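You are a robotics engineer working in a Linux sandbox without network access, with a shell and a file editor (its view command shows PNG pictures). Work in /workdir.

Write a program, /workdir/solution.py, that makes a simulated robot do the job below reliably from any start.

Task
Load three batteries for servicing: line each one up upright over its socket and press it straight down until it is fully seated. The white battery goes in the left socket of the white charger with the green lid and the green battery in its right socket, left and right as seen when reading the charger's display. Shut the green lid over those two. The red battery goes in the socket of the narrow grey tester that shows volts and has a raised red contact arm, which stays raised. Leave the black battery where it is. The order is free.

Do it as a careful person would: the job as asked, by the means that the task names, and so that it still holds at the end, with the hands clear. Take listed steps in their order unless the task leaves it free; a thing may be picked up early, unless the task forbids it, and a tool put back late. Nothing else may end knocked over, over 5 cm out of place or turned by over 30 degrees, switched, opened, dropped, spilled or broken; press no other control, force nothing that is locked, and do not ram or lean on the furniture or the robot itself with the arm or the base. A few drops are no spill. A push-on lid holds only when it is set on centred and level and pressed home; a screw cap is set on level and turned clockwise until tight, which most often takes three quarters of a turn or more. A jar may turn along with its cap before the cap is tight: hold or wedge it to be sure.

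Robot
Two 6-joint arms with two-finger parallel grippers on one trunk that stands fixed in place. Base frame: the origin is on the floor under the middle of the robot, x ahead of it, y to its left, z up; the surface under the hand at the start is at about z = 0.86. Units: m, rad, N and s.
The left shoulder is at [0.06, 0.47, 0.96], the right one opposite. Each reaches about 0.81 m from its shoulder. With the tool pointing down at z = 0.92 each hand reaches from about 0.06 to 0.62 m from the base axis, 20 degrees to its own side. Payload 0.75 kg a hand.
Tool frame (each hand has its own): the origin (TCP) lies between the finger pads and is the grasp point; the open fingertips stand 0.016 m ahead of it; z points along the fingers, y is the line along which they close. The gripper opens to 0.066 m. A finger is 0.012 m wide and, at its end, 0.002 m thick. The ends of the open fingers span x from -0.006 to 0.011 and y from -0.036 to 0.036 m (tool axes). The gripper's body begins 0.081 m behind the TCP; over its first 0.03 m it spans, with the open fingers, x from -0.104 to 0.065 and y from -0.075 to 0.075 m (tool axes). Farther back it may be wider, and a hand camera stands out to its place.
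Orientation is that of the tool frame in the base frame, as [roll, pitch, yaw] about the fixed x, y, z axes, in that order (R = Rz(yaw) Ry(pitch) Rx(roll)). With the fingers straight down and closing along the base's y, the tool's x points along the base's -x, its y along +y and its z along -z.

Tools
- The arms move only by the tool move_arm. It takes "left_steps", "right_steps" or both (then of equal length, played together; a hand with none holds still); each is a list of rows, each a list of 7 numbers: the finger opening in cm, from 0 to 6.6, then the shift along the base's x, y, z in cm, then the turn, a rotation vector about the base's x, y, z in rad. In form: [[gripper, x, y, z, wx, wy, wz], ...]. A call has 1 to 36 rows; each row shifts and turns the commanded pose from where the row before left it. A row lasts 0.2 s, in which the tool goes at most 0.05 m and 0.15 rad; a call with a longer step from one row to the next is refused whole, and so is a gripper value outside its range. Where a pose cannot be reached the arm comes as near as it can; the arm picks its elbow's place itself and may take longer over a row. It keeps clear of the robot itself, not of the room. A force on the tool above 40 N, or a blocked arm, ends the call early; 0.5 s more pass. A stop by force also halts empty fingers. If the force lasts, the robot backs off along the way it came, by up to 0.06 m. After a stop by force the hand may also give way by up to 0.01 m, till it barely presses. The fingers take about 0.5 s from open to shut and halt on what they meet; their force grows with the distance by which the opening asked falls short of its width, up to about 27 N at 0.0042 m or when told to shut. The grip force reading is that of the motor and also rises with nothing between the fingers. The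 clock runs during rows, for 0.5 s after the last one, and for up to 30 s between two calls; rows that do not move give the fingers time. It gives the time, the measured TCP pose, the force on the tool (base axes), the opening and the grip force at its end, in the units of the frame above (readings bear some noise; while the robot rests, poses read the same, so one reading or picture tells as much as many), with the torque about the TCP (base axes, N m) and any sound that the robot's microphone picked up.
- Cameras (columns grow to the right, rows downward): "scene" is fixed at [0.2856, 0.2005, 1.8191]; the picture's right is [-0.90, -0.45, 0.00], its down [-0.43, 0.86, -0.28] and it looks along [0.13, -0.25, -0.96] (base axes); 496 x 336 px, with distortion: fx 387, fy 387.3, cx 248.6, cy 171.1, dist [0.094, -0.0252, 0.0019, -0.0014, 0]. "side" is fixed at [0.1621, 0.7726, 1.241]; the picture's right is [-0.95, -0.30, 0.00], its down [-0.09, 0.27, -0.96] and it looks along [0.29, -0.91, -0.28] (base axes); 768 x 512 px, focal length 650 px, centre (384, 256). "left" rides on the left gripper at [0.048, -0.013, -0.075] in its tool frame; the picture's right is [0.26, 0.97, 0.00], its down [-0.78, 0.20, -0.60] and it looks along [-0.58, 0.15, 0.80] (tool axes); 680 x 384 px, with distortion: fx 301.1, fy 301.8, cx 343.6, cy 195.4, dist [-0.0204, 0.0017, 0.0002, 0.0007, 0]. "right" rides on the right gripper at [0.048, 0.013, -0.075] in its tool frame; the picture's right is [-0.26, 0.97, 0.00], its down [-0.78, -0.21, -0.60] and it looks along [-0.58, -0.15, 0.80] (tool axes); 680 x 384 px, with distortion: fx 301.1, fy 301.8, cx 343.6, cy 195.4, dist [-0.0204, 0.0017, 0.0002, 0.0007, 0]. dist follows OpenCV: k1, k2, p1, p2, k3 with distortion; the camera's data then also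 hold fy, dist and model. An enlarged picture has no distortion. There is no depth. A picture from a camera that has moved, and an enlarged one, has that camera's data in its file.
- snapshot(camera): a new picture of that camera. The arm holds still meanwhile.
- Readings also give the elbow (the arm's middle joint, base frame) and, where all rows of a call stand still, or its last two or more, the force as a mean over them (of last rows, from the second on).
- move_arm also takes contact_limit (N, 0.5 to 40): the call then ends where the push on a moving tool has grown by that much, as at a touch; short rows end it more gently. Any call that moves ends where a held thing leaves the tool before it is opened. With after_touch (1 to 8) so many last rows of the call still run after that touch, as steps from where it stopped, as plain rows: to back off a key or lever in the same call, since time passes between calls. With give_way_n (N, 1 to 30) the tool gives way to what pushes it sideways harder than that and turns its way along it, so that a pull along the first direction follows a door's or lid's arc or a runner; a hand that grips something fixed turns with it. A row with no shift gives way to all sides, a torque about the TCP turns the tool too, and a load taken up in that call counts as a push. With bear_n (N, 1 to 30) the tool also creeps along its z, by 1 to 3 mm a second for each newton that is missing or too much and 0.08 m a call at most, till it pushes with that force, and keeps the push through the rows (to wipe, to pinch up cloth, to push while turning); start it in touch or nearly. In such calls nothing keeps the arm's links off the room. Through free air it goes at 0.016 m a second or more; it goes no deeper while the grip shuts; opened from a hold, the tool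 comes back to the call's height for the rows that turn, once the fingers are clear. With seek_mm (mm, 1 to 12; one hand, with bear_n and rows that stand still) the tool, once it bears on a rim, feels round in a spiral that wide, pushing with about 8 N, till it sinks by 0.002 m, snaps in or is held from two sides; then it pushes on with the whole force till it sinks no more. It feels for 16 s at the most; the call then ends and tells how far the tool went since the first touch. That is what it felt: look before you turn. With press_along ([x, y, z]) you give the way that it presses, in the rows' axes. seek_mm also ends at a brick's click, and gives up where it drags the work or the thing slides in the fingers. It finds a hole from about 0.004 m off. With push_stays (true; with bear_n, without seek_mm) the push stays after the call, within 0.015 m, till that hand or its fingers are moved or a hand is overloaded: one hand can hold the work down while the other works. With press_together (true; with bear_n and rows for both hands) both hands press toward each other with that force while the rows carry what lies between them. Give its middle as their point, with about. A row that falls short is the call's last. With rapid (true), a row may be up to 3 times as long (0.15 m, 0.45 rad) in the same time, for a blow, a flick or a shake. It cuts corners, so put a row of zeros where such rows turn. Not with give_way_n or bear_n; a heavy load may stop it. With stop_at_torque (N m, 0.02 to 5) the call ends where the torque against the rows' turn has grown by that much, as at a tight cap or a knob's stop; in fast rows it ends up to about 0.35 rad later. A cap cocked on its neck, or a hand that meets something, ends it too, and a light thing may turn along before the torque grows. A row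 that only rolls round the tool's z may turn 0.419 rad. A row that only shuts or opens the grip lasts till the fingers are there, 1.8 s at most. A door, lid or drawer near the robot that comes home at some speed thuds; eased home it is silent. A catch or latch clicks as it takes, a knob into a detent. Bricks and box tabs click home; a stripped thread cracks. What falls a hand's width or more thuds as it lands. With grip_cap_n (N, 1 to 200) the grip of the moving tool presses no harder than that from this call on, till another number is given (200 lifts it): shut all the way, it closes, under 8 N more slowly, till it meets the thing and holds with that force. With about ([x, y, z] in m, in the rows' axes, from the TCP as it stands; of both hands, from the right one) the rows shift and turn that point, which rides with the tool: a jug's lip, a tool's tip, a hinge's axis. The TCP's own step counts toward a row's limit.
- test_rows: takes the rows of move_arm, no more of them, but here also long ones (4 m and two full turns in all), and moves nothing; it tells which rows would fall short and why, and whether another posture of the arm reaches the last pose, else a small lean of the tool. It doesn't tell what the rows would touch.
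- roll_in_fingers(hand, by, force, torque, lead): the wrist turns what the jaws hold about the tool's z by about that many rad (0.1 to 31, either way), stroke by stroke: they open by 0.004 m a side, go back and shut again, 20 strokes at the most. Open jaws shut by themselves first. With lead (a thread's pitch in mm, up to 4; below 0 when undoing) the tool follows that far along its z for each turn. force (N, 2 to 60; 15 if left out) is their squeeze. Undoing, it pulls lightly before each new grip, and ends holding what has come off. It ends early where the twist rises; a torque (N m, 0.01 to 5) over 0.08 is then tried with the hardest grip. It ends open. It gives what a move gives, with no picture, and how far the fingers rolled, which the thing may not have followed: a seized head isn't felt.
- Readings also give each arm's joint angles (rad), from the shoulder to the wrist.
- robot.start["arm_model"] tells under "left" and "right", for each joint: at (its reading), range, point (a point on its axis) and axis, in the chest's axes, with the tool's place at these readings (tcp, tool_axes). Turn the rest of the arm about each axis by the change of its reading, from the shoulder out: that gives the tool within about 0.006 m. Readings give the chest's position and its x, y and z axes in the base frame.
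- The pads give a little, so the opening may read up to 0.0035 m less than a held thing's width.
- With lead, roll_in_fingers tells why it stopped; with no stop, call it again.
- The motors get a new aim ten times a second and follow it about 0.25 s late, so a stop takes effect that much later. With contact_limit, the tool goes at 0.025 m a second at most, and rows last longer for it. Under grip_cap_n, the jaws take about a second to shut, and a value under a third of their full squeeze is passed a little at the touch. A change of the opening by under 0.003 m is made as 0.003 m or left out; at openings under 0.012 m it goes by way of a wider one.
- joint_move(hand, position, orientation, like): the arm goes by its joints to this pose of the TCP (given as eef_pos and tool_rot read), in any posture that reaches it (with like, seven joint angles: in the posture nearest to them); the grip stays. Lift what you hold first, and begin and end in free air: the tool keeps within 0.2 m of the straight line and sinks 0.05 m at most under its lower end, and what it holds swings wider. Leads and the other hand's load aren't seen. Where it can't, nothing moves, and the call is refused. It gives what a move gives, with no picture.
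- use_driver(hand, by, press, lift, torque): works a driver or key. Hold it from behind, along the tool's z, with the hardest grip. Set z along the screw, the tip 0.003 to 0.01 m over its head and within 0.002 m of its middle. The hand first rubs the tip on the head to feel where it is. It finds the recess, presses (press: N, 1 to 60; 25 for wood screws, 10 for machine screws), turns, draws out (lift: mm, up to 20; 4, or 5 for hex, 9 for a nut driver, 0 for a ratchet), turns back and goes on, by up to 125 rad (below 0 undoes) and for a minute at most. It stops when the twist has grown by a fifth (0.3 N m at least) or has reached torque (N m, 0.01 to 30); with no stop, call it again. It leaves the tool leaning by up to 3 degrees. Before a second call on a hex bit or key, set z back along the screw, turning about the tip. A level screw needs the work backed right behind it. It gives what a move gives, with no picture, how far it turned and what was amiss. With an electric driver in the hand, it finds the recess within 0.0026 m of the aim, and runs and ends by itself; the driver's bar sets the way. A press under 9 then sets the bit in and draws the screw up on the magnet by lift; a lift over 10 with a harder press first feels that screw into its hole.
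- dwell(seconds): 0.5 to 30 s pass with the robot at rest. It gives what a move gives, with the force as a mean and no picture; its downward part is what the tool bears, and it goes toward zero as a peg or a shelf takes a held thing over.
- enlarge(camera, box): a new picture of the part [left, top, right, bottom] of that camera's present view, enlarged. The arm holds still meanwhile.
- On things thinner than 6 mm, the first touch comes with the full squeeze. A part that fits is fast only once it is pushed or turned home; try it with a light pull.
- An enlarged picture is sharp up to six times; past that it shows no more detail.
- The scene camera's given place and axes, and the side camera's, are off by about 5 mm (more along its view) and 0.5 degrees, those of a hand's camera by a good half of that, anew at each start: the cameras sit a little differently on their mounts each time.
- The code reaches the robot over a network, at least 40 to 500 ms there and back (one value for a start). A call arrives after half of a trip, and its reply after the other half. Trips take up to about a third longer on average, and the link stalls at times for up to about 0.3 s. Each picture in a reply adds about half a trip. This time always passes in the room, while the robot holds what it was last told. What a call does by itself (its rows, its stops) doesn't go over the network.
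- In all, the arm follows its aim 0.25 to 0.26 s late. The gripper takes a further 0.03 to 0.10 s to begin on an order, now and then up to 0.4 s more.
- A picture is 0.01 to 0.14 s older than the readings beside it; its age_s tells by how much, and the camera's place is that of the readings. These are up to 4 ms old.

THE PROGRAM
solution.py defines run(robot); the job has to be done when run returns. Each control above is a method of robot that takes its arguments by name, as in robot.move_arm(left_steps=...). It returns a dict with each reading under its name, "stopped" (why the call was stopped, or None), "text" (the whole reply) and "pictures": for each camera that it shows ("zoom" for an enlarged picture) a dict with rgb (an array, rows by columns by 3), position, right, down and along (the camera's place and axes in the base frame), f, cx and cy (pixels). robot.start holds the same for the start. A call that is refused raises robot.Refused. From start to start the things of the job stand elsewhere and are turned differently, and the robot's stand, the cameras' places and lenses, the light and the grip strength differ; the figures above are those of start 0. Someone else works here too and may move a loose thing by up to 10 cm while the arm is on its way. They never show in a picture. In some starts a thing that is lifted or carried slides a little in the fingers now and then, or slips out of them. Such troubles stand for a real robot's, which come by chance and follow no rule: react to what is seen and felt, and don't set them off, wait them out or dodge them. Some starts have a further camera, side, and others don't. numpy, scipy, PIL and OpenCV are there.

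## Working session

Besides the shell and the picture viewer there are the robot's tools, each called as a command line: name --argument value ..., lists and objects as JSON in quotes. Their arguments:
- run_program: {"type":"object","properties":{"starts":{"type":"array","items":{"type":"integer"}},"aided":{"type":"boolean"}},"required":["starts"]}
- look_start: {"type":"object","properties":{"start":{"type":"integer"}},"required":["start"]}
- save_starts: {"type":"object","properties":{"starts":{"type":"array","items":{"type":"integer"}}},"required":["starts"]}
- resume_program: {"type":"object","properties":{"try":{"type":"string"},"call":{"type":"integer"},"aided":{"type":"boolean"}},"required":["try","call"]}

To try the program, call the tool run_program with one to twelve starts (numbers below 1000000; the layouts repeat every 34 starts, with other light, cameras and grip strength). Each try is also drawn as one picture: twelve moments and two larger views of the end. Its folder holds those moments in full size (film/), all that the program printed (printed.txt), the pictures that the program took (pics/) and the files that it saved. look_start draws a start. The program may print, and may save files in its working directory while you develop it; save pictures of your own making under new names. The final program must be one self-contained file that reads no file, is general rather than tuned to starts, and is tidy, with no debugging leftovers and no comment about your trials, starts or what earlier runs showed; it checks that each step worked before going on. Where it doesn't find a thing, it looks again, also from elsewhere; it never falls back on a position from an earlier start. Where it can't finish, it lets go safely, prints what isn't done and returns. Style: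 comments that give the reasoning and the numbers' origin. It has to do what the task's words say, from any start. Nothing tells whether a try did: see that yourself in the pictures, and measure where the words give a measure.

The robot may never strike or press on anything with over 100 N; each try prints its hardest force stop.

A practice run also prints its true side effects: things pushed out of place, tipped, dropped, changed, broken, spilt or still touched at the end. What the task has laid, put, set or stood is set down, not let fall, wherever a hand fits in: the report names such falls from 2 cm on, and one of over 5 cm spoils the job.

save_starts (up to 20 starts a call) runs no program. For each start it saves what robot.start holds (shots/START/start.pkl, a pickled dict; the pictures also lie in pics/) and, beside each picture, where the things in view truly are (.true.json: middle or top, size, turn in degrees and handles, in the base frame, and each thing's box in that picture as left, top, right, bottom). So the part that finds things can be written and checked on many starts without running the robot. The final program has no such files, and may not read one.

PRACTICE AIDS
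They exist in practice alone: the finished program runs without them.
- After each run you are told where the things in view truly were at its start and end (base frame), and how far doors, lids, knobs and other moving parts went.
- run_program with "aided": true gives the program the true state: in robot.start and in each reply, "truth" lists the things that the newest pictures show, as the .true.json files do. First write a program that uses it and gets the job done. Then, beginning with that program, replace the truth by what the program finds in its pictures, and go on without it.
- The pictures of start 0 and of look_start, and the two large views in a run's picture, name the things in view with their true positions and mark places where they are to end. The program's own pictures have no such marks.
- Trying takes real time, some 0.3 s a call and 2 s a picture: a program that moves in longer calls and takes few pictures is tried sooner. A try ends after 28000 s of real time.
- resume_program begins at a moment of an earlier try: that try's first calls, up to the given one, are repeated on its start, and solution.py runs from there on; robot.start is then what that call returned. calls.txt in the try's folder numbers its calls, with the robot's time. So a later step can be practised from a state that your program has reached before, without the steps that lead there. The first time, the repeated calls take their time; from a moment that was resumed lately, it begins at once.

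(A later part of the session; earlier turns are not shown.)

```bash
cd /workdir; cat > lay2.py <<'E'
import json,pickle,glob,sys,os
import numpy as np
for s in sorted(int(x) for x in os.listdir('shots')):
    d=pickle.load(open(f'shots/{s}/start.pkl','rb'))
    out=[];seen=set()
    for f in sorted(glob.glob(f'shots/{s}/pics/*.true.json')):
        for t in json.load(open(f))['things']:
            p=t.get('centre',t.get('top'))
            key=(t['name'],tuple(p))
            if key in seen: continue
            seen.add(key); out.append(t)
    g=lambda n:[t for t in out if t['name']==n]
    c=g('battery charger')[0]; te=g('battery tester')[0]
    rel=lambda t:tuple(np.round(np.array(t['centre'][:2])-c['centre'][:2],3).tolist())
    print(s,len(d['pictures']),c['centre'],c['yaw'],'tester',rel(te),te['yaw'],[rel(t) for t in g('rechargeable battery')],[rel(t) for t in g('alkaline battery')], sorted(set(t['name'] for t in out if 'batt' not in t['name'])))
E
python3 lay2.py
python3 - <<'E'
from PIL import Image
for cam,sc in (('scene',1),):
    ims=[Image.open(f'/workdir/shots/{s}/pics/000_{cam}.png') for s in range(12)]
    w,h=ims[0].size
    print([i.size for i in ims])
    M=Image.new('RGB',(w*4,h*3))
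    for i,im in enumerate(ims): M.paste(im,((i%4)*w,(i//4)*h))
    M.save(f'/tmp/m_{cam}.png')
E
```

```text
0 4 [0.55, 0.0, 0.896] -90.0 tester (-0.1, 0.17) -90.0 [(-0.087, 0.021), (-0.072, -0.166)] [(-0.101, 0.305), (-0.21, -0.02)] ['bulb stand', 'light bulb']
1 4 [0.55, 0.0, 0.896] -90.0 tester (-0.1, 0.17) -90.0 [(-0.112, 0.026), (-0.162, -0.128)] [(-0.081, 0.338), (-0.21, -0.02)] ['bulb stand', 'drive eraser start button', 'light bulb']
2 4 [0.55, -0.1, 0.896] -90.0 tester (-0.1, 0.17) -90.0 [(-0.166, 0.078), (-0.101, -0.068)] [(-0.088, 0.367), (-0.21, -0.02)] ['bulb stand', 'hard drive', 'light bulb']
3 4 [0.55, -0.05, 0.896] -90.0 tester (-0.1, 0.17) -90.0 [(-0.089, 0.079), (-0.066, -0.12)] [(-0.096, 0.283), (-0.21, -0.02)] ['bulb stand', 'hard drive', 'light bulb']
4 4 [0.55, -0.15, 0.896] -90.0 tester (-0.1, 0.17) -90.0 [(-0.16, 0.019), (-0.177, -0.108)] [(-0.191, 0.24), (-0.21, -0.02)] ['bulb stand', 'hard drive', 'light bulb']
5 4 [0.55, 0.0, 0.896] -90.0 tester (-0.1, 0.17) -90.0 [(-0.093, 0.023), (-0.172, -0.053)] [(-0.05, 0.254), (-0.21, -0.02)] ['bulb stand', 'drive eraser start button', 'light bulb']
6 4 [0.55, -0.15, 0.896] -90.0 tester (-0.1, 0.17) -90.0 [(-0.178, 0.056), (-0.179, -0.069)] [(-0.064, 0.376), (-0.21, -0.02)] ['drive eraser start button', 'hard drive', 'light bulb']
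7 4 [0.55, -0.05, 0.896] -90.0 tester (-0.1, 0.17) -90.0 [(-0.111, 0.021), (-0.086, -0.187)] [(-0.118, 0.267), (-0.21, -0.02)] ['bulb stand', 'light bulb']
8 4 [0.55, -0.1, 0.896] -90.0 tester (-0.1, 0.17) -90.0 [(-0.098, 0.047), (-0.144, -0.15)] [(-0.171, 0.241), (-0.21, -0.02)] ['drive eraser start button', 'hard drive', 'light bulb']
9 4 [0.55, -0.05, 0.896] -90.0 tester (-0.1, 0.17) -90.0 [(-0.185, 0.07), (-0.096, -0.061)] [(-0.175, 0.382), (-0.21, -0.02)] ['drive eraser start button', 'hard drive', 'light bulb']
10 4 [0.55, -0.05, 0.896] -90.0 tester (-0.1, 0.17) -90.0 [(-0.192, 0.029), (-0.139, -0.17)] [(-0.189, 0.299), (-0.21, -0.02)] ['bulb stand', 'drive eraser start button', 'light bulb']
11 4 [0.6, -0.15, 0.896] -90.0 tester (-0.1, 0.17) -90.0 [(-0.105, 0.054), (-0.099, -0.164)] [(-0.085, 0.242), (-0.21, -0.02)] ['bulb stand', 'hard drive', 'light bulb']
12 4 [0.55, -0.05, 0.896] -90.0 tester (-0.1, 0.17) -90.0 [(-0.184, 0.087), (-0.113, -0.097)] [(-0.068, 0.267), (-0.21, -0.02)] ['bulb stand', 'drive eraser start button', 'hard drive', 'light bulb']
13 4 [0.6, -0.15, 0.896] -90.0 tester (-0.1, 0.17) -90.0 [(-0.092, 0.019), (-0.138, -0.146)] [(-0.105, 0.326), (-0.21, -0.02)] ['bulb stand', 'hard drive', 'light bulb']
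14 4 [0.55, -0.1, 0.896] -90.0 tester (-0.1, 0.17) -90.0 [(-0.085, 0.096), (-0.186, -0.05)] [(-0.079, 0.284), (-0.21, -0.02)] ['bulb stand', 'hard drive', 'light bulb']
15 4 [0.55, -0.15, 0.896] -90.0 tester (-0.1, 0.17) -90.0 [(-0.186, 0.07), (-0.112, -0.073)] [(-0.067, 0.376), (-0.21, -0.02)] ['drive eraser start button', 'hard drive', 'light bulb']
16 4 [0.55, 0.0, 0.896] -90.0 tester (-0.1, 0.17) -90.0 [(-0.143, 0.019), (-0.173, -0.053)] [(-0.172, 0.247), (-0.21, -0.02)] ['bulb stand', 'light bulb']
17 4 [0.55, -0.1, 0.896] -90.0 tester (-0.1, 0.17) -90.0 [(-0.133, 0.076), (-0.172, -0.043)] [(-0.128, 0.327), (-0.21, -0.02)] ['drive eraser start button', 'hard drive', 'light bulb']
18 4 [0.55, -0.05, 0.896] -90.0 tester (-0.1, 0.17) -90.0 [(-0.127, 0.096), (-0.052, -0.132)] [(-0.086, 0.344), (-0.21, -0.02)] ['bulb stand', 'drive eraser start button', 'light bulb']
19 4 [0.55, -0.05, 0.896] -90.0 tester (-0.1, 0.17) -90.0 [(-0.186, 0.042), (-0.169, -0.077)] [(-0.176, 0.362), (-0.21, -0.02)] ['bulb stand', 'drive eraser start button', 'light bulb']
20 4 [0.55, -0.05, 0.896] -90.0 tester (-0.1, 0.17) -90.0 [(-0.138, 0.072), (-0.123, -0.131)] [(-0.115, 0.283), (-0.21, -0.02)] ['bulb stand', 'drive eraser start button', 'light bulb']
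21 4 [0.55, -0.1, 0.896] -90.0 tester (-0.1, 0.17) -90.0 [(-0.133, 0.016), (-0.156, -0.055)] [(-0.062, 0.322), (-0.21, -0.02)] ['bulb stand', 'drive eraser start button', 'light bulb']
22 4 [0.55, -0.15, 0.896] -90.0 tester (-0.1, 0.17) -90.0 [(-0.175, 0.053), (-0.1, -0.113)] [(-0.177, 0.252), (-0.21, -0.02)] ['drive eraser start button', 'hard drive', 'light bulb']
23 4 [0.55, -0.15, 0.896] -90.0 tester (-0.1, 0.17) -90.0 [(-0.181, 0.073), (-0.111, -0.112)] [(-0.085, 0.354), (-0.21, -0.02)] ['drive eraser start button', 'hard drive', 'light bulb']
24 4 [0.55, -0.15, 0.896] -90.0 tester (-0.1, 0.17) -90.0 [(-0.105, 0.038), (-0.191, -0.124)] [(-0.137, 0.349), (-0.21, -0.02)] ['bulb stand', 'hard drive', 'light bulb']
25 4 [0.55, -0.1, 0.896] -90.0 tester (-0.1, 0.17) -90.0 [(-0.19, 0.035), (-0.062, -0.101)] [(-0.139, 0.282), (-0.21, -0.02)] ['drive eraser start button', 'hard drive', 'light bulb']
26 4 [0.55, -0.15, 0.896] -90.0 tester (-0.1, 0.17) -90.0 [(-0.189, 0.04), (-0.184, -0.073)] [(-0.177, 0.351), (-0.21, -0.02)] ['drive eraser start button', 'hard drive', 'light bulb']
27 4 [0.55, -0.15, 0.896] -90.0 tester (-0.1, 0.17) -90.0 [(-0.124, 0.04), (-0.119, -0.139)] [(-0.081, 0.282), (-0.21, -0.02)] ['drive eraser start button', 'hard drive', 'light bulb']
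28 4 [0.6, -0.1, 0.896] -90.0 tester (-0.1, 0.17) -90.0 [(-0.13, 0.063), (-0.115, -0.064)] [(-0.168, 0.391), (-0.21, -0.02)] ['drive eraser start button', 'hard drive', 'light bulb']
29 4 [0.55, -0.1, 0.896] -90.0 tester (-0.1, 0.17) -90.0 [(-0.135, 0.023), (-0.077, -0.18)] [(-0.194, 0.227), (-0.21, -0.02)] ['bulb stand', 'drive eraser start button', 'light bulb']
[(496, 336), (496, 336), (496, 336), (496, 336), (496, 336), (496, 336), (496, 336), (496, 336), (496, 336), (496, 336), (496, 336), (496, 336)]Traceback (most recent call last):
  File "/workdir/lay2.py", line 13, in <module>
    c=g('battery charger')[0]; te=g('battery tester')[0]
      ~~~~~~~~~~~~~~~~~~~~^^^
IndexError: list index out of range
```

View /tmp/m_scene.png

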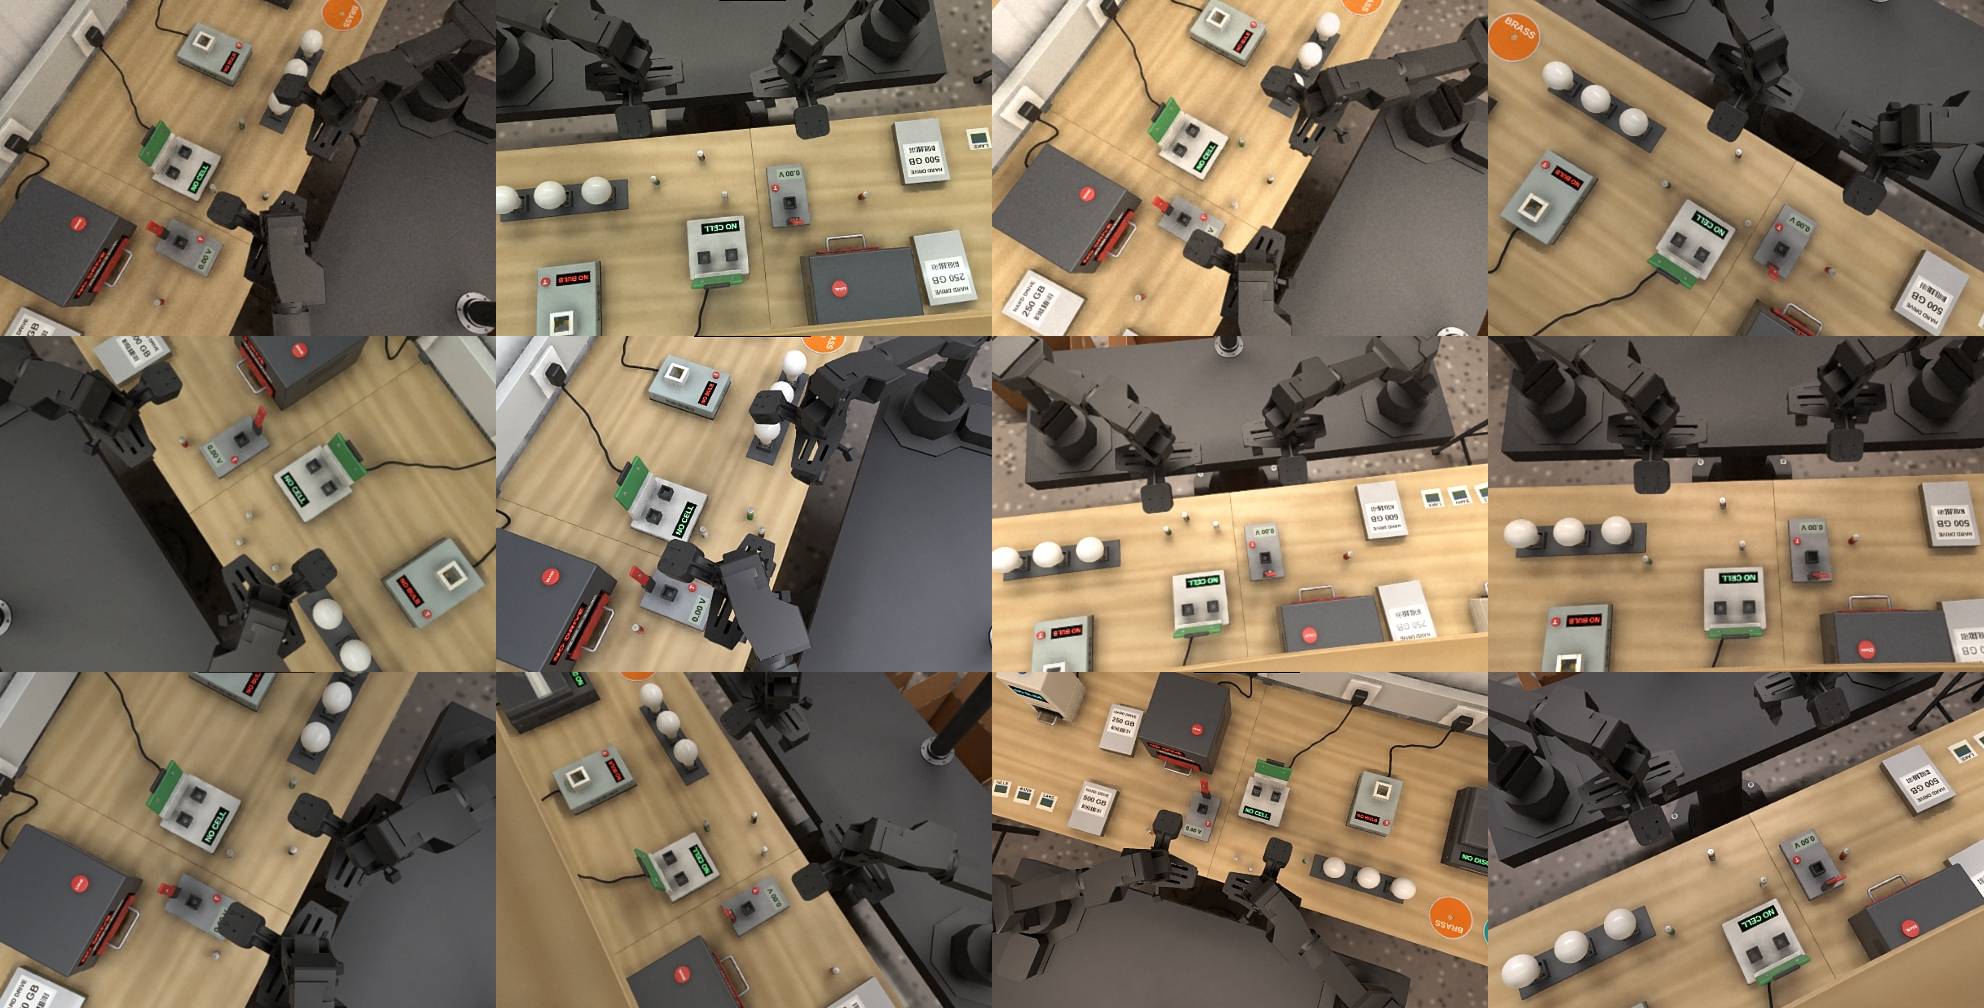

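```bash
cd /workdir; python3 lay2.py | tail -4; cat > solution.py <<'E'
import numpy as np, time, pickle
from scipy.spatial.transform import Rotation as Rot
def run(robot):
    s=robot.start
    print(s.keys()); print(s.get('truth'))
    print([m for m in dir(robot) if not m.startswith('_')])
    t=time.time()
    r=robot.enlarge(camera='side',box=[200,220,400,360]); print(r['text'],{k:{a:(b.shape if a=='rgb' else b) for a,b in v.items()} for k,v in r['pictures'].items()})
    r=robot.enlarge(camera='side',box=[210,340,390,500]); print(r['text'])
    r=robot.enlarge(camera='scene',box=[130,110,230,210]); print(r['text'])
    r=robot.enlarge(camera='scene',box=[135,200,235,290]); print(r['text'])
    print(time.time()-t)
    r=robot.move_arm(left_steps=[[6.6,2,-1,-1,0,0,0]]*8+[[6.6,0,0,0,0,0,0]]*2,right_steps=[[6.6,0,-2,0,0,0,0]]*8+[[6.6,0,0,0,0,0,0]]*2)
    print(r['text'],list(r['pictures']),r.keys())
    print(time.time()-t)
    r=robot.snapshot(camera='left');print(r['text'],list(r['pictures']))
    r=robot.enlarge(camera='left',box=[240,100,460,320]); print(r['text'],{k:{a:(b.shape if a=='rgb' else b) for a,b in v.items()} for k,v in r['pictures'].items()})
    r=robot.enlarge(camera='side',box=[200,50,560,360]); print(r['text'])
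    r=robot.dwell(seconds=1); print(r['text'])
    r=robot.test_rows(left_steps=[[6.6,20,-20,-10,0,0,0]]); print(r)
    print(time.time()-t)
E
```

```text
26 4 [0.55, -0.15, 0.896] -90.0 tester (-0.1, 0.17) -90.0 [(-0.189, 0.04), (-0.184, -0.073)] [(-0.177, 0.351), (-0.21, -0.02)] ['drive eraser start button', 'hard drive', 'light bulb']
27 4 [0.55, -0.15, 0.896] -90.0 tester (-0.1, 0.17) -90.0 [(-0.124, 0.04), (-0.119, -0.139)] [(-0.081, 0.282), (-0.21, -0.02)] ['drive eraser start button', 'hard drive', 'light bulb']
28 4 [0.6, -0.1, 0.896] -90.0 tester (-0.1, 0.17) -90.0 [(-0.13, 0.063), (-0.115, -0.064)] [(-0.168, 0.391), (-0.21, -0.02)] ['drive eraser start button', 'hard drive', 'light bulb']
29 4 [0.55, -0.1, 0.896] -90.0 tester (-0.1, 0.17) -90.0 [(-0.135, 0.023), (-0.077, -0.18)] [(-0.194, 0.227), (-0.21, -0.02)] ['bulb stand', 'drive eraser start button', 'light bulb']Traceback (most recent call last):
  File "/workdir/lay2.py", line 13, in <module>
    c=g('battery charger')[0]; te=g('battery tester')[0]
      ~~~~~~~~~~~~~~~~~~~~^^^
IndexError: list index out of range
```

run_program --starts '[0]' --aided true

```text
start 0: the program ran to its end; ended at 9 s after 10 calls; force stops 0; side effects: none; picture: runs/003_start0/film.png
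truly, at the start (base frame, m): rechargeable battery middle [0.463, 0.021, 0.885], turned -122.0 degrees; battery charger first well top [0.57, 0.03, 0.882], turned -90.0 degrees; rechargeable battery middle [0.478, -0.166, 0.885], turned -158.0 degrees; battery charger second well top [0.57, -0.03, 0.882], turned -90.0 degrees; battery charger lid middle [0.619, 0.0, 0.97], turned to 100.2 degrees (shut 0.0, open 105.0); alkaline battery middle [0.449, 0.305, 0.885], turned 50.0 degrees; battery tester well top [0.47, 0.17, 0.882], turned -90.0 degrees; light bulb middle [0.408, -0.24, 0.917], turned 90.0 degrees; alkaline battery middle [0.34, -0.02, 0.885], turned 90.0 degrees; battery tester test button middle [0.432, 0.142, 0.885], slid to -0.0 (shut 0.0, open 0.003); battery tester contact lid middle [0.518, 0.17, 0.97], turned to 100.1 degrees (shut 0.0, open 105.0); battery tester middle [0.45, 0.17, 0.898], turned -90.0 degrees; light bulb middle [0.408, -0.335, 0.917], turned 90.0 degrees; bulb stand middle [0.408, -0.335, 0.871], turned -90.0 degrees; light bulb middle [0.408, -0.43, 0.917], turned 90.0 degrees; battery charger middle [0.55, 0.0, 0.896], turned -90.0 degrees
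truly, at the end (base frame, m): rechargeable battery middle [0.463, 0.021, 0.885], turned -122.0 degrees; battery charger first well top [0.57, 0.03, 0.882], turned -90.0 degrees; rechargeable battery middle [0.478, -0.166, 0.885], turned -158.0 degrees; battery charger second well top [0.57, -0.03, 0.882], turned -90.0 degrees; battery charger lid middle [0.619, 0.0, 0.97], turned to 100.2 degrees (shut 0.0, open 105.0); alkaline battery middle [0.449, 0.305, 0.885], turned 50.0 degrees; battery tester well top [0.47, 0.17, 0.882], turned -90.0 degrees; alkaline battery middle [0.34, -0.02, 0.885], turned 90.0 degrees; battery tester contact lid middle [0.518, 0.17, 0.97], turned to 100.1 degrees (shut 0.0, open 105.0); battery tester test button middle [0.432, 0.142, 0.885], slid to -0.0 (shut 0.0, open 0.003); battery tester middle [0.45, 0.17, 0.898], turned -90.0 degrees; light bulb middle [0.408, -0.24, 0.917], turned 90.0 degrees; light bulb middle [0.408, -0.335, 0.917], turned 90.0 degrees; battery charger middle [0.55, 0.0, 0.896], turned -90.0 degrees; light bulb middle [0.408, -0.43, 0.917], turned 90.0 degrees; bulb stand middle [0.408, -0.335, 0.871], turned -90.0 degrees
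truly, parts that move: battery charger lid turns from 0 (shut) to 105 (open) degrees: 100.2 at the start, 100.2 to 100.2 on the way, 100.2 at the end; battery tester test button slides from 0 (shut) to 3 (open) mm: -0 at the start, -0 to -0 on the way, -0 at the end; battery tester contact lid turns from 0 (shut) to 105 (open) degrees: 100.1 at the start, 100.1 to 100.1 on the way, 100.1 at the end
 0.297 m and 0.0 rad; no clear posture reaches the last pose from here)', 'truth': [{'name': 'rechargeable battery', 'centre': [0.463, 0.021, 0.885], 'size': [0.014, 0.013, 0.05], 'yaw': -122.0, 'tilt': 0, 'foot_top_z': [0.86, 0.91]}, {'name': 'battery charger first well', 'top': [0.57, 0.03, 0.882], 'size': [0.018, 0.018], 'yaw': -90.0}, {'name': 'rechargeable battery', 'centre': [0.478, -0.166, 0.885], 'size': [0.014, 0.013, 0.05], 'yaw': -158.0, 'tilt': 0, 'foot_top_z': [0.86, 0.91]}, {'name': 'battery charger second well', 'top': [0.57, -0.03, 0.882], 'size': [0.018, 0.018], 'yaw': -90.0}, {'name': 'battery charger lid', 'centre': [0.619, 0.0, 0.97], 'handles': [[0.626, 0.0, 1.008]], 'moves': 'turns', 'axis': [0.0, 1.0, 0.0], 'pivot': [0.612, 0.0, 0.936], 'now': 100.2, 'shut_open': [0.0, 105.0]}, {'name': 'alkaline battery', 'centre': [0.449, 0.305, 0.885], 'size': [0.014, 0.013, 0.05], 'yaw': 50.0, 'tilt': 0, 'foot_top_z': [0.86, 0.91]}, {'name': 'battery tester well', 'top': [0.47, 0.17, 0.882], 'size': [0.018, 0.018], 'yaw': -90.0}, {'name': 'alkaline battery', 'centre': [0.34, -0.02, 0.885], 'size': [0.014, 0.013, 0.05], 'yaw': 90.0, 'tilt': 0, 'foot_top_z': [0.86, 0.91]}, {'name': 'battery tester contact lid', 'centre': [0.518, 0.17, 0.97], 'handles': [[0.523, 0.17, 1.001]], 'moves': 'turns', 'axis': [0.0, 1.0, 0.0], 'pivot': [0.512, 0.17, 0.939], 'now': 100.1, 'shut_open':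 [0.0, 105.0]}, {'name': 'battery tester test button', 'centre': [0.432, 0.142, 0.885], 'handles': [[0.432, 0.142, 0.888]], 'moves': 'slides', 'axis': [0.0, 0.0, -1.0], 'now': -0.0, 'shut_open': [0.0, 0.003]}, {'name': 'battery tester', 'centre': [0.45, 0.17, 0.898], 'size': [0.085, 0.14, 0.076], 'yaw': -90.0, 'tilt': 0, 'foot_top_z': [0.86, 0.936]}, {'name': 'light bulb', 'centre': [0.408, -0.24, 0.917], 'size': [0.058, 0.055, 0.105], 'yaw': 90.0, 'tilt': 0, 'foot_top_z': [0.865, 0.97]}, {'name': 'light bulb', 'centre': [0.408, -0.335, 0.917], 'size': [0.058, 0.055, 0.105], 'yaw': 90.0, 'tilt': 0, 'foot_top_z': [0.865, 0.97]}, {'name': 'battery charger', 'centre': [0.55, 0.0, 0.896], 'size': [0.13, 0.13, 0.073], 'yaw': -90.0, 'tilt': 0, 'foot_top_z': [0.86, 0.933]}, {'name': 'light bulb', 'centre': [0.408, -0.43, 0.917], 'size': [0.058, 0.055, 0.105], 'yaw': 90.0, 'tilt': 0, 'foot_top_z': [0.865, 0.97]}, {'name': 'bulb stand', 'centre': [0.408, -0.335, 0.871], 'size': [0.28, 0.07, 0.022], 'yaw': -90.0, 'tilt': 0, 'foot_top_z': [0.86, 0.882]}], 'pictures': {}}
30.49294686317444
```

```bash
cd /workdir; ls -R runs/003_start0; cat runs/003_start0/calls.txt; cut -c1-900 runs/003_start0/printed.txt
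```

```text
runs/003_start0:
calls.txt
film
film.png
pics
printed.txt
solution.py

runs/003_start0/film:
00_0s.png
01_0s.png
02_0s.png
03_6s.png
04_6s.png
05_6s.png
06_6s.png
07_6s.png
08_6s.png
09_9s.png
10_9s.png
11_9s.png

runs/003_start0/pics:
000_left.json
000_left.png
000_right.json
000_right.png
000_scene.json
000_scene.png
000_side.json
000_side.png
001_zoom.json
001_zoom.png
002_zoom.json
002_zoom.png
003_zoom.json
003_zoom.png
004_zoom.json
004_zoom.png
006_left.json
006_left.png
007_zoom.json
007_zoom.png
009_zoom.json
009_zoom.png
1 0.3 s enlarge
2 0.9 s enlarge
3 1.5 s enlarge
4 2.1 s enlarge
5 4.5 s move_arm
6 5.0 s snapshot
7 5.6 s enlarge
8 6.2 s enlarge
9 8.5 s dwell
10 9.1 s test_rows
dict_keys(['stopped', 'text', 'time_s', 'left_eef_pos', 'left_tool_rot', 'left_contact_force', 'left_torque', 'left_finger_gap', 'left_gripper_force', 'left_joint angles', 'left_elbow', 'right_eef_pos', 'right_tool_rot', 'right_contact_force', 'right_torque', 'right_finger_gap', 'right_gripper_force', 'right_joint angles', 'right_elbow', 'chest position', 'chest axes', 'truth', 'pictures', 'arm_model'])
[{'name': 'rechargeable battery', 'centre': [0.463, 0.021, 0.885], 'size': [0.014, 0.013, 0.05], 'yaw': -122.0, 'tilt': 0, 'foot_top_z': [0.86, 0.91]}, {'name': 'battery charger first well', 'top': [0.57, 0.03, 0.882], 'size': [0.018, 0.018], 'yaw': -90.0}, {'name': 'rechargeable battery', 'centre': [0.478, -0.166, 0.885], 'size': [0.014, 0.013, 0.05], 'yaw': -158.0, 'tilt': 0, 'foot_top_z': [0.86, 0.91]}, {'name': 'battery charger second well', 'top': [0.57, -0.03, 0.882], 'size': [0.018, 0.018], 'yaw': -90.0}, {'name': 'battery charger lid', 'centre': [0.619, 0.0, 0.97], 'handles': [[0.626, 0.0, 1.008]], 'moves': 'turns', 'axis': [0.0, 1.0, 0.0], 'pivot': [0.612, 0.0, 0.936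], 'now': 100.2, 'shut_open': [0.0, 105.0]}, {'name': 'alkaline battery', 'centre': [0.449, 0.305, 0.885], 'size': [0.014, 0.013, 0.05], 'yaw': 50.0, 'tilt': 0, 'foot_top_z': [0.86, 0.91]}, {'name': 'battery tester w
['Refused', 'start']
3.66 times; it has an f, cx and cy of its own {'zoom': {'position': array([0.1621, 0.7726, 1.241 ]), 'right': array([-0.953 , -0.3031,  0.    ]), 'down': array([-0.0854,  0.2684, -0.9595]), 'along': array([ 0.2908, -0.9144, -0.2816]), 'f': 2377.4, 'cx': 691.2, 'cy': 131.7, 'age_s': 0.076, 'rgb': (512, 768, 3)}}
3.20 times; it has an f, cx and cy of its own
3.32 times; it has an f, cx and cy of its own
3.71 times; it has an f, cx and cy of its own
10.180265426635742
time_s: 4.5
left_eef_pos: [0.3784, 0.0536, 1.0603]
left_tool_rot: [3.135, -0.007, 3.141]
left_contact_force: [-8.0, 10.6, -3.2]
left_torque: [-0.19, -0.26, 0.08]
left_finger_gap: 0.066
left_gripper_force: 0.0
left_joint angles: [0.918, 0.826, 0.0, 0.258, 0.003, 2.068, 0.918]
left_elbow: [0.2189, 0.263, 1.1201]
left hand out of reach, approached as far as the arm can: row 6 (row 6: the arm is stretched; short by 0.013 m and 0.0 rad)
right_eef_pos: [0.2653, -0.2342, 1.1141]
right_tool_rot: [-3.124, -0.012, -3.142]
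right_contact_force: [10.1, 11.5, 10.6]
right_torque: [-0.21, 0.19, -0.02]
right_finger_gap: 0.066
right_gripper_force: 0.0
right_joint angles: [0.855, -0.127, 0.0, 1.534, -0.002, 1.756, 0.853]
right_elbow: [0.074, -0.4541, 1.2651]
left joints allow a turn about the tool's z of: [3.84, -2.094]
right joints allow a turn about the tool's z of: [2.094, -3.84]
chest position: [-0.0002, -0.0002, 0.9601]
chest axes: [[1.0, 0.0, 0.0], [0.0, 1.0, 0.0], [0.0, 0.0, 1.0]] [] dict_keys(['stopped', 'text', 'time_s', 'left_eef_pos', 'left_tool_rot', 'left_contact_force', 'left_torque', 'left_finger_gap', 'left_gripper_force', 'left_joint angles', 'left_elbow', 'left hand out of reach, approached as far as the arm can', 'right_eef_pos', 'right_tool_rot', 'right_contact_force', 'right_torque', 'right_finger_gap', 'right_gripper_force', 'right_joint angles', 'right_elbow', "left joints allow a turn about the tool's z of", "right joints allow a turn about the tool's z of", 'chest position', 'chest axes', 'truth', 'pictures'])
15.576549768447876
taken ['left']
1.74 times; it has an f, cx and cy of its own {'zoom': {'position': array([0.33  , 0.0401, 1.1361]), 'right': array([-0.2558,  0.9667,  0.0055]), 'down': array([0.7792, 0.2028, 0.593 ]), 'along': array([ 0.5722,  0.156 , -0.8052]), 'f': 525.1, 'cx': 328.8, 'cy': 166.7, 'age_s': 0.028, 'rgb': (385, 680, 3)}}
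1.65 times; it has an f, cx and cy of its own
time_s: 8.5
left_eef_pos: [0.3787, 0.0535, 1.0608]
left_tool_rot: [3.138, -0.005, 3.141]
left_contact_force: [-5.5, 5.7, 0.0]
left_mean force: [-5.42, 6.47, -1.38]
left_torque: [-0.17, -0.24, 0.08]
left_finger_gap: 0.066
left_gripper_force: 0.0
left_joint angles: [0.916, 0.829, 0.0, 0.25, 0.003, 2.07, 0.918]
left_elbow: [0.219, 0.2632, 1.1189]
right_eef_pos: [0.2652, -0.2352, 1.1135]
right_tool_rot: [-3.123, -0.014, -3.142]
right_contact_force: [7.6, 10.0, 6.7]
right_mean force: [7.76, 10.34, 7.25]
right_torque: [-0.21, 0.16, 0.0]
right_finger_gap: 0.066
right_gripper_force: 0.1
right_joint angles: [0.853, -0.129, 0.0, 1.539, -0.002, 1.756, 0.853]
right_elbow: [0.0729, -0.4549, 1.2651]
chest position: [-0.0002, -0.0002, 0.9601]
chest axes: [[1.0, 0.0, 0.0], [0.0, 1.0, 0.0], [0.0, 0.0, 1.0]]
{'stopped': None, 'text': 'left hand would fall short: row 1 (row 1: the arm is stretched; short by 0.297 m and 0.0 rad; no clear posture reaches the last pose from here)', 'left hand would fall short': 'row 1 (row 1: the arm is stretched; short by 0.297 m and 0.0 rad; no clear posture reaches the last pose from here)', 'truth': [{'name': 'rechargeable battery', 'centre': [0.463, 0.021, 0.885], 'size': [0.014, 0.013, 0.05], 'yaw': -122.0, 'tilt': 0, 'foot_top_z': [0.86, 0.91]}, {'name': 'battery charger first well', 'top': [0.57, 0.03, 0.882], 'size': [0.018, 0.018], 'yaw': -90.0}, {'name': 'rechargeable battery', 'centre': [0.478, -0.166, 0.885], 'size': [0.014, 0.013, 0.05], 'yaw': -158.0, 'tilt': 0, 'foot_top_z': [0.86, 0.91]}, {'name': 'battery charger second well', 'top': [0.57, -0.03, 0.882], 'size': [0.018, 0.018], 'yaw': -90.0}, {'name': 'battery charger lid', 'centre': [0.619, 0
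30.49294686317444
```

```bash
cd /workdir; python3 - <<'E'
from PIL import Image
d='runs/003_start0/pics/'
ims=[Image.open(d+n+'.png') for n in ['001_zoom','002_zoom','003_zoom','004_zoom','006_left','009_zoom'] ]
M=Image.new('RGB',(768*2,512*3))
for i,im in enumerate(ims): M.paste(im,((i%2)*768,(i//2)*512))
M.save('/tmp/m.png')
E
```

```text
(no output)
```

View /tmp/m.png

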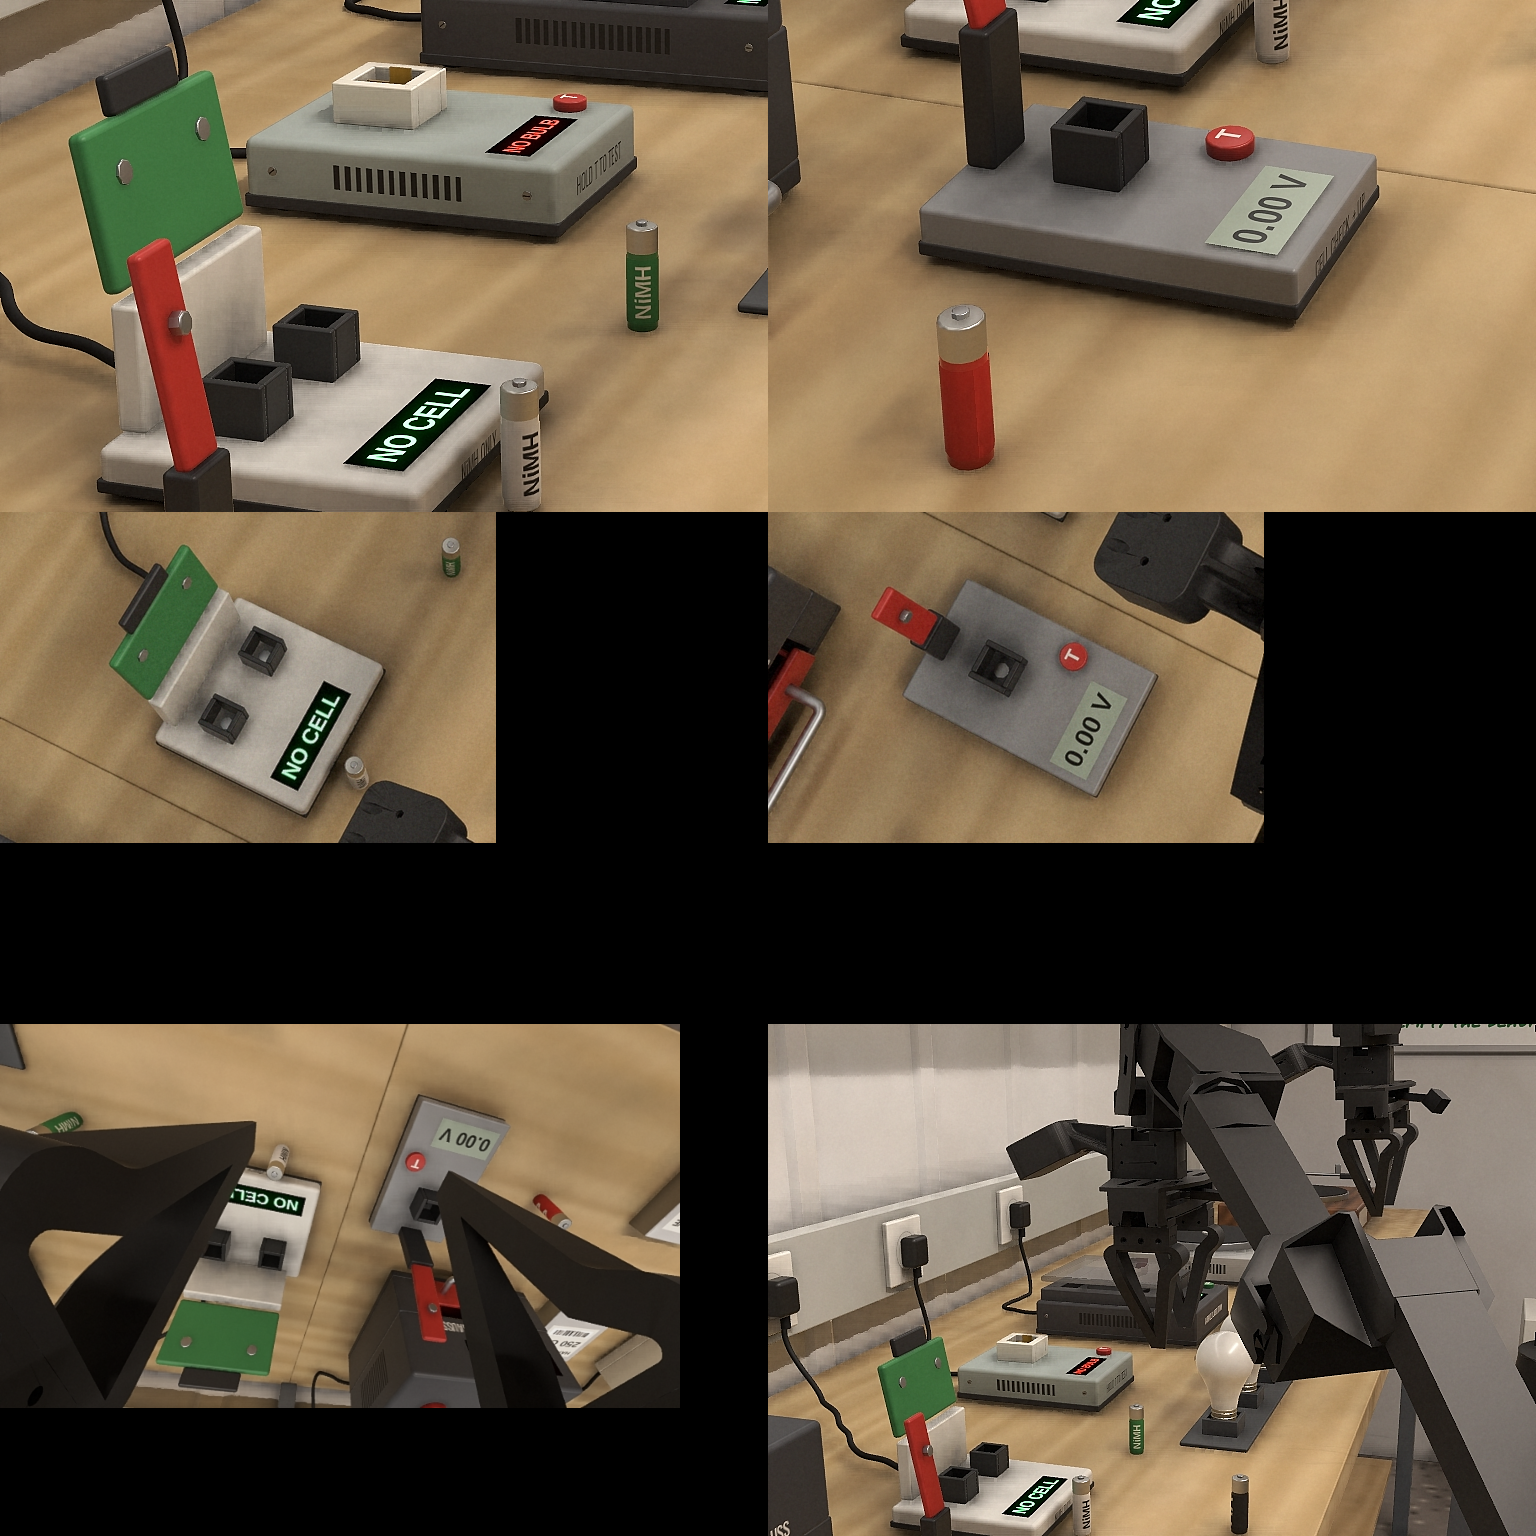

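```bash
mkdir -p /workdir/dev; cd /workdir; cat > dev/base0.py <<'E'
import numpy as np, time, pickle
from scipy.spatial.transform import Rotation as Rot
np.set_printoptions(precision=4,suppress=True,linewidth=200)
def toolR(head,tilt,roll=0):
    return Rot.from_euler('ZY',[head,-tilt]).as_matrix()@np.diag([-1.,1,-1])@Rot.from_euler('z',roll).as_matrix()
class Bot:
    def __init__(s,robot):
        s.r=robot; s.last=robot.start; s.log=[]
        s.cmd={h:s.pose(h) for h in('left','right')}; s.g={h:s.last[h+'_finger_gap']*100 for h in('left','right')}
    def pose(s,h):
        return np.array(s.last[h+'_eef_pos']),Rot.from_euler('xyz',s.last[h+'_tool_rot']).as_matrix()
    def move(s,h,rows,**k):
        s.last=s.r.move_arm(**{h+'_steps':[[float(v) for v in r] for r in rows]},**k)
        s.log.append(('move',h,rows,{a:b for a,b in s.last.items() if a not in('pictures',)}))
        ex=[(a,b) for a,b in s.last.items() if a not in s.r.start and 'allow' not in a and 'mean' not in a]
        if s.last['stopped'] or ex: print('  !!',s.last['stopped'],ex)
        return s.last
    def goto(s,h,p,R=None,step=.03,still=2,g=None,quiet=False,**k):
        p0,R0=s.cmd[h]; R=R0 if R is None else R
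        if g is not None: s.g[h]=g
        p=np.array(p,float); d=p-p0; w=Rot.from_matrix(R@R0.T).as_rotvec()
        n=max(1,int(np.ceil(max(np.linalg.norm(d)/step,np.linalg.norm(w)/.12))))
        s.move(h,[[s.g[h],*(d/n*100),*(w/n)]]*n+[[s.g[h],0,0,0,0,0,0]]*still,**k)
        s.cmd[h]=(p,R)
        if not quiet: s.rep(h)
    def rep(s,h):
        p,R=s.cmd[h]; pm,Rm=s.pose(h)
        print(h,'t',s.last['time_s'],'cmd',p,'err mm',np.round((pm-p)*1000,1),'deg',np.round(np.degrees(Rot.from_matrix(Rm@R.T).as_rotvec()),1),'F',s.last[h+'_contact_force'],'q',s.last[h+'_joint angles'],'gap',s.last[h+'_finger_gap'],s.last[h+'_gripper_force'])
    def pic(s,c,box=None,tag=''):
        r=s.r.snapshot(camera=c) if box is None else s.r.enlarge(camera=c,box=[int(b) for b in box])
        p=list(r['pictures'].values())[0]
        s.log.append(('pic',c,tag,box,p,{a:b for a,b in s.last.items() if a!='pictures'},r.get('truth')))
        return p
    def zoom_at(s,c,P,half):
        cam=s.r.start['pictures'][c]; d=np.array(P)-cam['position']; z=d@cam['along']
        u=cam['cx']+cam['f']*(d@cam['right'])/z; v=cam['cy']+cam['f']*(d@cam['down'])/z
        H,W=cam['rgb'].shape[:2]; hh=half*cam['f']/z; hw=hh*W/H
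        return s.pic(c,[max(0,u-hw),max(0,v-hh),min(W,u+hw),min(H,v+hh)])
    def save(s): pickle.dump(s.log,open('log.pkl','wb'))
E
cat dev/base0.py - > solution.py <<'E'
def run(robot):
    b=Bot(robot); D=np.radians
    b.goto('right',[.25,-.3,1.15])
    # gripper shape in side camera
    b.goto('left',[.38,.25,1.05],toolR(0,0),g=1.4)
    b.zoom_at('side',[.38,.25,1.15],.14)
    b.goto('left',[.38,.25,1.05],toolR(D(-90),0))
    b.zoom_at('side',[.38,.25,1.15],.14)
    b.goto('left',[.38,.25,1.05],toolR(D(-90),0),g=6.6,still=5)
    b.zoom_at('side',[.38,.25,1.15],.14)
    b.goto('left',[.45,.13,1.08],toolR(D(-41),D(40)),g=1.4)
    b.pic('left')
    b.goto('left',[.54,.055,1.03])
    b.pic('left')
    b.goto('left',[.57,.03,1.0])
    b.pic('left')
    b.goto('left',[.57,.03,.96])
    b.pic('left')
    b.zoom_at('side',[.5,.08,.98],.14)
    b.zoom_at('scene',[.55,.03,.9],.1)
    print('small steps')
    for ax in range(3):
        for d in [.001]*6+[-.001]*10+[.004]:
            p=b.cmd['left'][0].copy(); p[ax]+=d
            b.goto('left',p)
    b.goto('left',[.45,.13,1.08])
    b.save()
E
```

```text
(no output)
```

run_program --starts '[0]'

```text
start 0: the program ran to its end; ended at 107 s after 69 calls; force stops 0; side effects: none; picture: runs/004_start0/film.png
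truly, at the start (base frame, m): rechargeable battery middle [0.463, 0.021, 0.885], turned -122.0 degrees; battery charger first well top [0.57, 0.03, 0.882], turned -90.0 degrees; rechargeable battery middle [0.478, -0.166, 0.885], turned -158.0 degrees; battery charger second well top [0.57, -0.03, 0.882], turned -90.0 degrees; battery charger lid middle [0.619, 0.0, 0.97], turned to 100.2 degrees (shut 0.0, open 105.0); alkaline battery middle [0.449, 0.305, 0.885], turned 50.0 degrees; battery tester well top [0.47, 0.17, 0.882], turned -90.0 degrees; light bulb middle [0.408, -0.24, 0.917], turned 90.0 degrees; alkaline battery middle [0.34, -0.02, 0.885], turned 90.0 degrees; battery tester test button middle [0.432, 0.142, 0.885], slid to -0.0 (shut 0.0, open 0.003); battery tester contact lid middle [0.518, 0.17, 0.97], turned to 100.1 degrees (shut 0.0, open 105.0); battery tester middle [0.45, 0.17, 0.898], turned -90.0 degrees; light bulb middle [0.408, -0.335, 0.917], turned 90.0 degrees; bulb stand middle [0.408, -0.335, 0.871], turned -90.0 degrees; light bulb middle [0.408, -0.43, 0.917], turned 90.0 degrees; battery charger middle [0.55, 0.0, 0.896], turned -90.0 degrees
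truly, at the end (base frame, m): rechargeable battery middle [0.463, 0.021, 0.885], turned -122.0 degrees; battery charger first well top [0.57, 0.03, 0.882], turned -90.0 degrees; rechargeable battery middle [0.478, -0.166, 0.885], turned -158.0 degrees; battery charger second well top [0.57, -0.03, 0.882], turned -90.0 degrees; battery charger lid middle [0.619, 0.0, 0.97], turned to 100.2 degrees (shut 0.0, open 105.0); alkaline battery middle [0.449, 0.305, 0.885], turned 50.0 degrees; battery tester well top [0.47, 0.17, 0.882], turned -90.0 degrees; battery tester contact lid middle [0.518, 0.17, 0.97], turned to 100.1 degrees (shut 0.0, open 105.0); battery tester test button middle [0.432, 0.142, 0.885], slid to -0.0 (shut 0.0, open 0.003); battery tester middle [0.45, 0.17, 0.898], turned -90.0 degrees; drive eraser start button middle [0.653, 0.23, 1.003], slid to -0.0 (shut 0.0, open 0.003); battery charger middle [0.55, 0.0, 0.896], turned -90.0 degrees; alkaline battery middle [0.34, -0.02, 0.885], turned 90.0 degrees; light bulb middle [0.408, -0.335, 0.917], turned 90.0 degrees; light bulb middle [0.408, -0.24, 0.917], turned 90.0 degrees; drive eraser drawer middle [0.65, 0.28, 0.888], slid to 0.0 (shut 0.0, open 0.17)
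truly, parts that move: battery charger lid turns from 0 (shut) to 105 (open) degrees: 100.2 at the start, 100.2 to 100.2 on the way, 100.2 at the end; battery tester test button slides from 0 (shut) to 3 (open) mm: -0 at the start, -0 to -0 on the way, -0 at the end; battery tester contact lid turns from 0 (shut) to 105 (open) degrees: 100.1 at the start, 100.1 to 100.1 on the way, 100.1 at the end; drive eraser start button slides from 0 (shut) to 3 (open) mm: -0 at the start, -0 to -0 on the way, -0 at the end; drive eraser drawer slides from 0 (shut) to 170 (open) mm: 0 at the start, 0 to 0 on the way, 0 at the end
0.1
left t 84.4 cmd [0.57  0.03  0.964] err mm [ -1.9   2.  -13.3] deg [ 0.1  1.5 -0.8] F [-0.8, 0.9, -1.1] q [0.703, 0.747, 0.0, 0.935, 0.04, 0.784, -0.04] gap 0.0139 0.0
left t 86.0 cmd [0.57  0.03  0.965] err mm [ -2.    2.3 -14.5] deg [ 0.2  1.6 -0.8] F [-2.6, 1.1, -2.6] q [0.703, 0.747, 0.0, 0.935, 0.04, 0.785, -0.04] gap 0.0139 0.1
left t 87.5 cmd [0.57  0.03  0.966] err mm [ -2.8   3.1 -15.9] deg [ 0.4  1.8 -0.8] F [-11.8, 8.5, -5.4] q [0.703, 0.747, 0.0, 0.934, 0.04, 0.792, -0.04] gap 0.0139 0.0
left t 89.0 cmd [0.57  0.03  0.965] err mm [ -2.6   3.  -14.5] deg [ 0.4  1.8 -0.8] F [-2.6, 1.6, -1.9] q [0.703, 0.747, 0.0, 0.934, 0.04, 0.792, -0.04] gap 0.0139 0.0
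left t 90.5 cmd [0.57  0.03  0.964] err mm [ -2.3   2.4 -13.1] deg [ 0.3  1.6 -0.8] F [8.6, -7.3, 3.0] q [0.703, 0.747, 0.0, 0.932, 0.04, 0.789, -0.04] gap 0.0139 0.0
left t 92.0 cmd [0.57  0.03  0.963] err mm [ -2.3   2.5 -12.3] deg [ 0.3  1.6 -0.8] F [7.4, -5.6, 1.5] q [0.703, 0.747, 0.0, 0.934, 0.04, 0.789, -0.04] gap 0.0139 0.0
left t 93.5 cmd [0.57  0.03  0.962] err mm [ -2.3   2.5 -11.3] deg [ 0.3  1.6 -0.8] F [3.7, -2.7, 1.0] q [0.703, 0.747, 0.0, 0.934, 0.04, 0.789, -0.04] gap 0.0139 0.0
left t 95.1 cmd [0.57  0.03  0.961] err mm [ -2.    2.2 -10.1] deg [ 0.1  1.5 -0.8] F [6.4, -5.3, 2.1] q [0.703, 0.747, 0.0, 0.934, 0.04, 0.785, -0.04] gap 0.0139 0.1
left t 96.6 cmd [0.57 0.03 0.96] err mm [-2.   2.2 -9.1] deg [ 0.1  1.5 -0.8] F [3.0, -2.1, 2.1] q [0.703, 0.747, 0.0, 0.935, 0.04, 0.784, -0.04] gap 0.0139 0.0
left t 98.1 cmd [0.57  0.03  0.959] err mm [-1.6  2.1 -8.6] deg [-0.   1.3 -0.7] F [8.3, -7.2, 3.6] q [0.703, 0.747, 0.0, 0.937, 0.04, 0.778, -0.04] gap 0.0139 0.0
left t 99.7 cmd [0.57  0.03  0.958] err mm [-1.5  2.1 -7.9] deg [-0.1  1.2 -0.7] F [9.9, -10.1, 4.0] q [0.703, 0.747, 0.0, 0.939, 0.04, 0.777, -0.04] gap 0.0139 0.1
left t 101.2 cmd [0.57  0.03  0.957] err mm [-1.3  2.1 -7.1] deg [-0.   1.3 -0.7] F [9.3, -7.8, 3.7] q [0.702, 0.747, 0.0, 0.939, 0.04, 0.775, -0.04] gap 0.0139 0.1
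left t 102.7 cmd [0.57  0.03  0.956] err mm [-1.2  2.3 -6.8] deg [-0.   1.3 -0.7] F [7.8, -7.0, 4.4] q [0.702, 0.747, 0.0, 0.942, 0.04, 0.771, -0.04] gap 0.0139 0.0
left t 104.2 cmd [0.57 0.03 0.96] err mm [ -1.7   2.6 -11.4] deg [ 0.1  1.4 -0.7] F [-4.8, 4.0, -2.2] q [0.702, 0.747, 0.0, 0.942, 0.04, 0.775, -0.04] gap 0.0139 0.0
left t 107.0 cmd [0.45 0.13 1.08] err mm [  3.5  -1.5 -11.8] deg [ 0.3  1.6 -0.8] F [15.7, -11.6, 3.6] q [0.705, 0.129, 0.0, 1.527, 0.037, 0.813, -0.037] gap 0.0139 0.1
```

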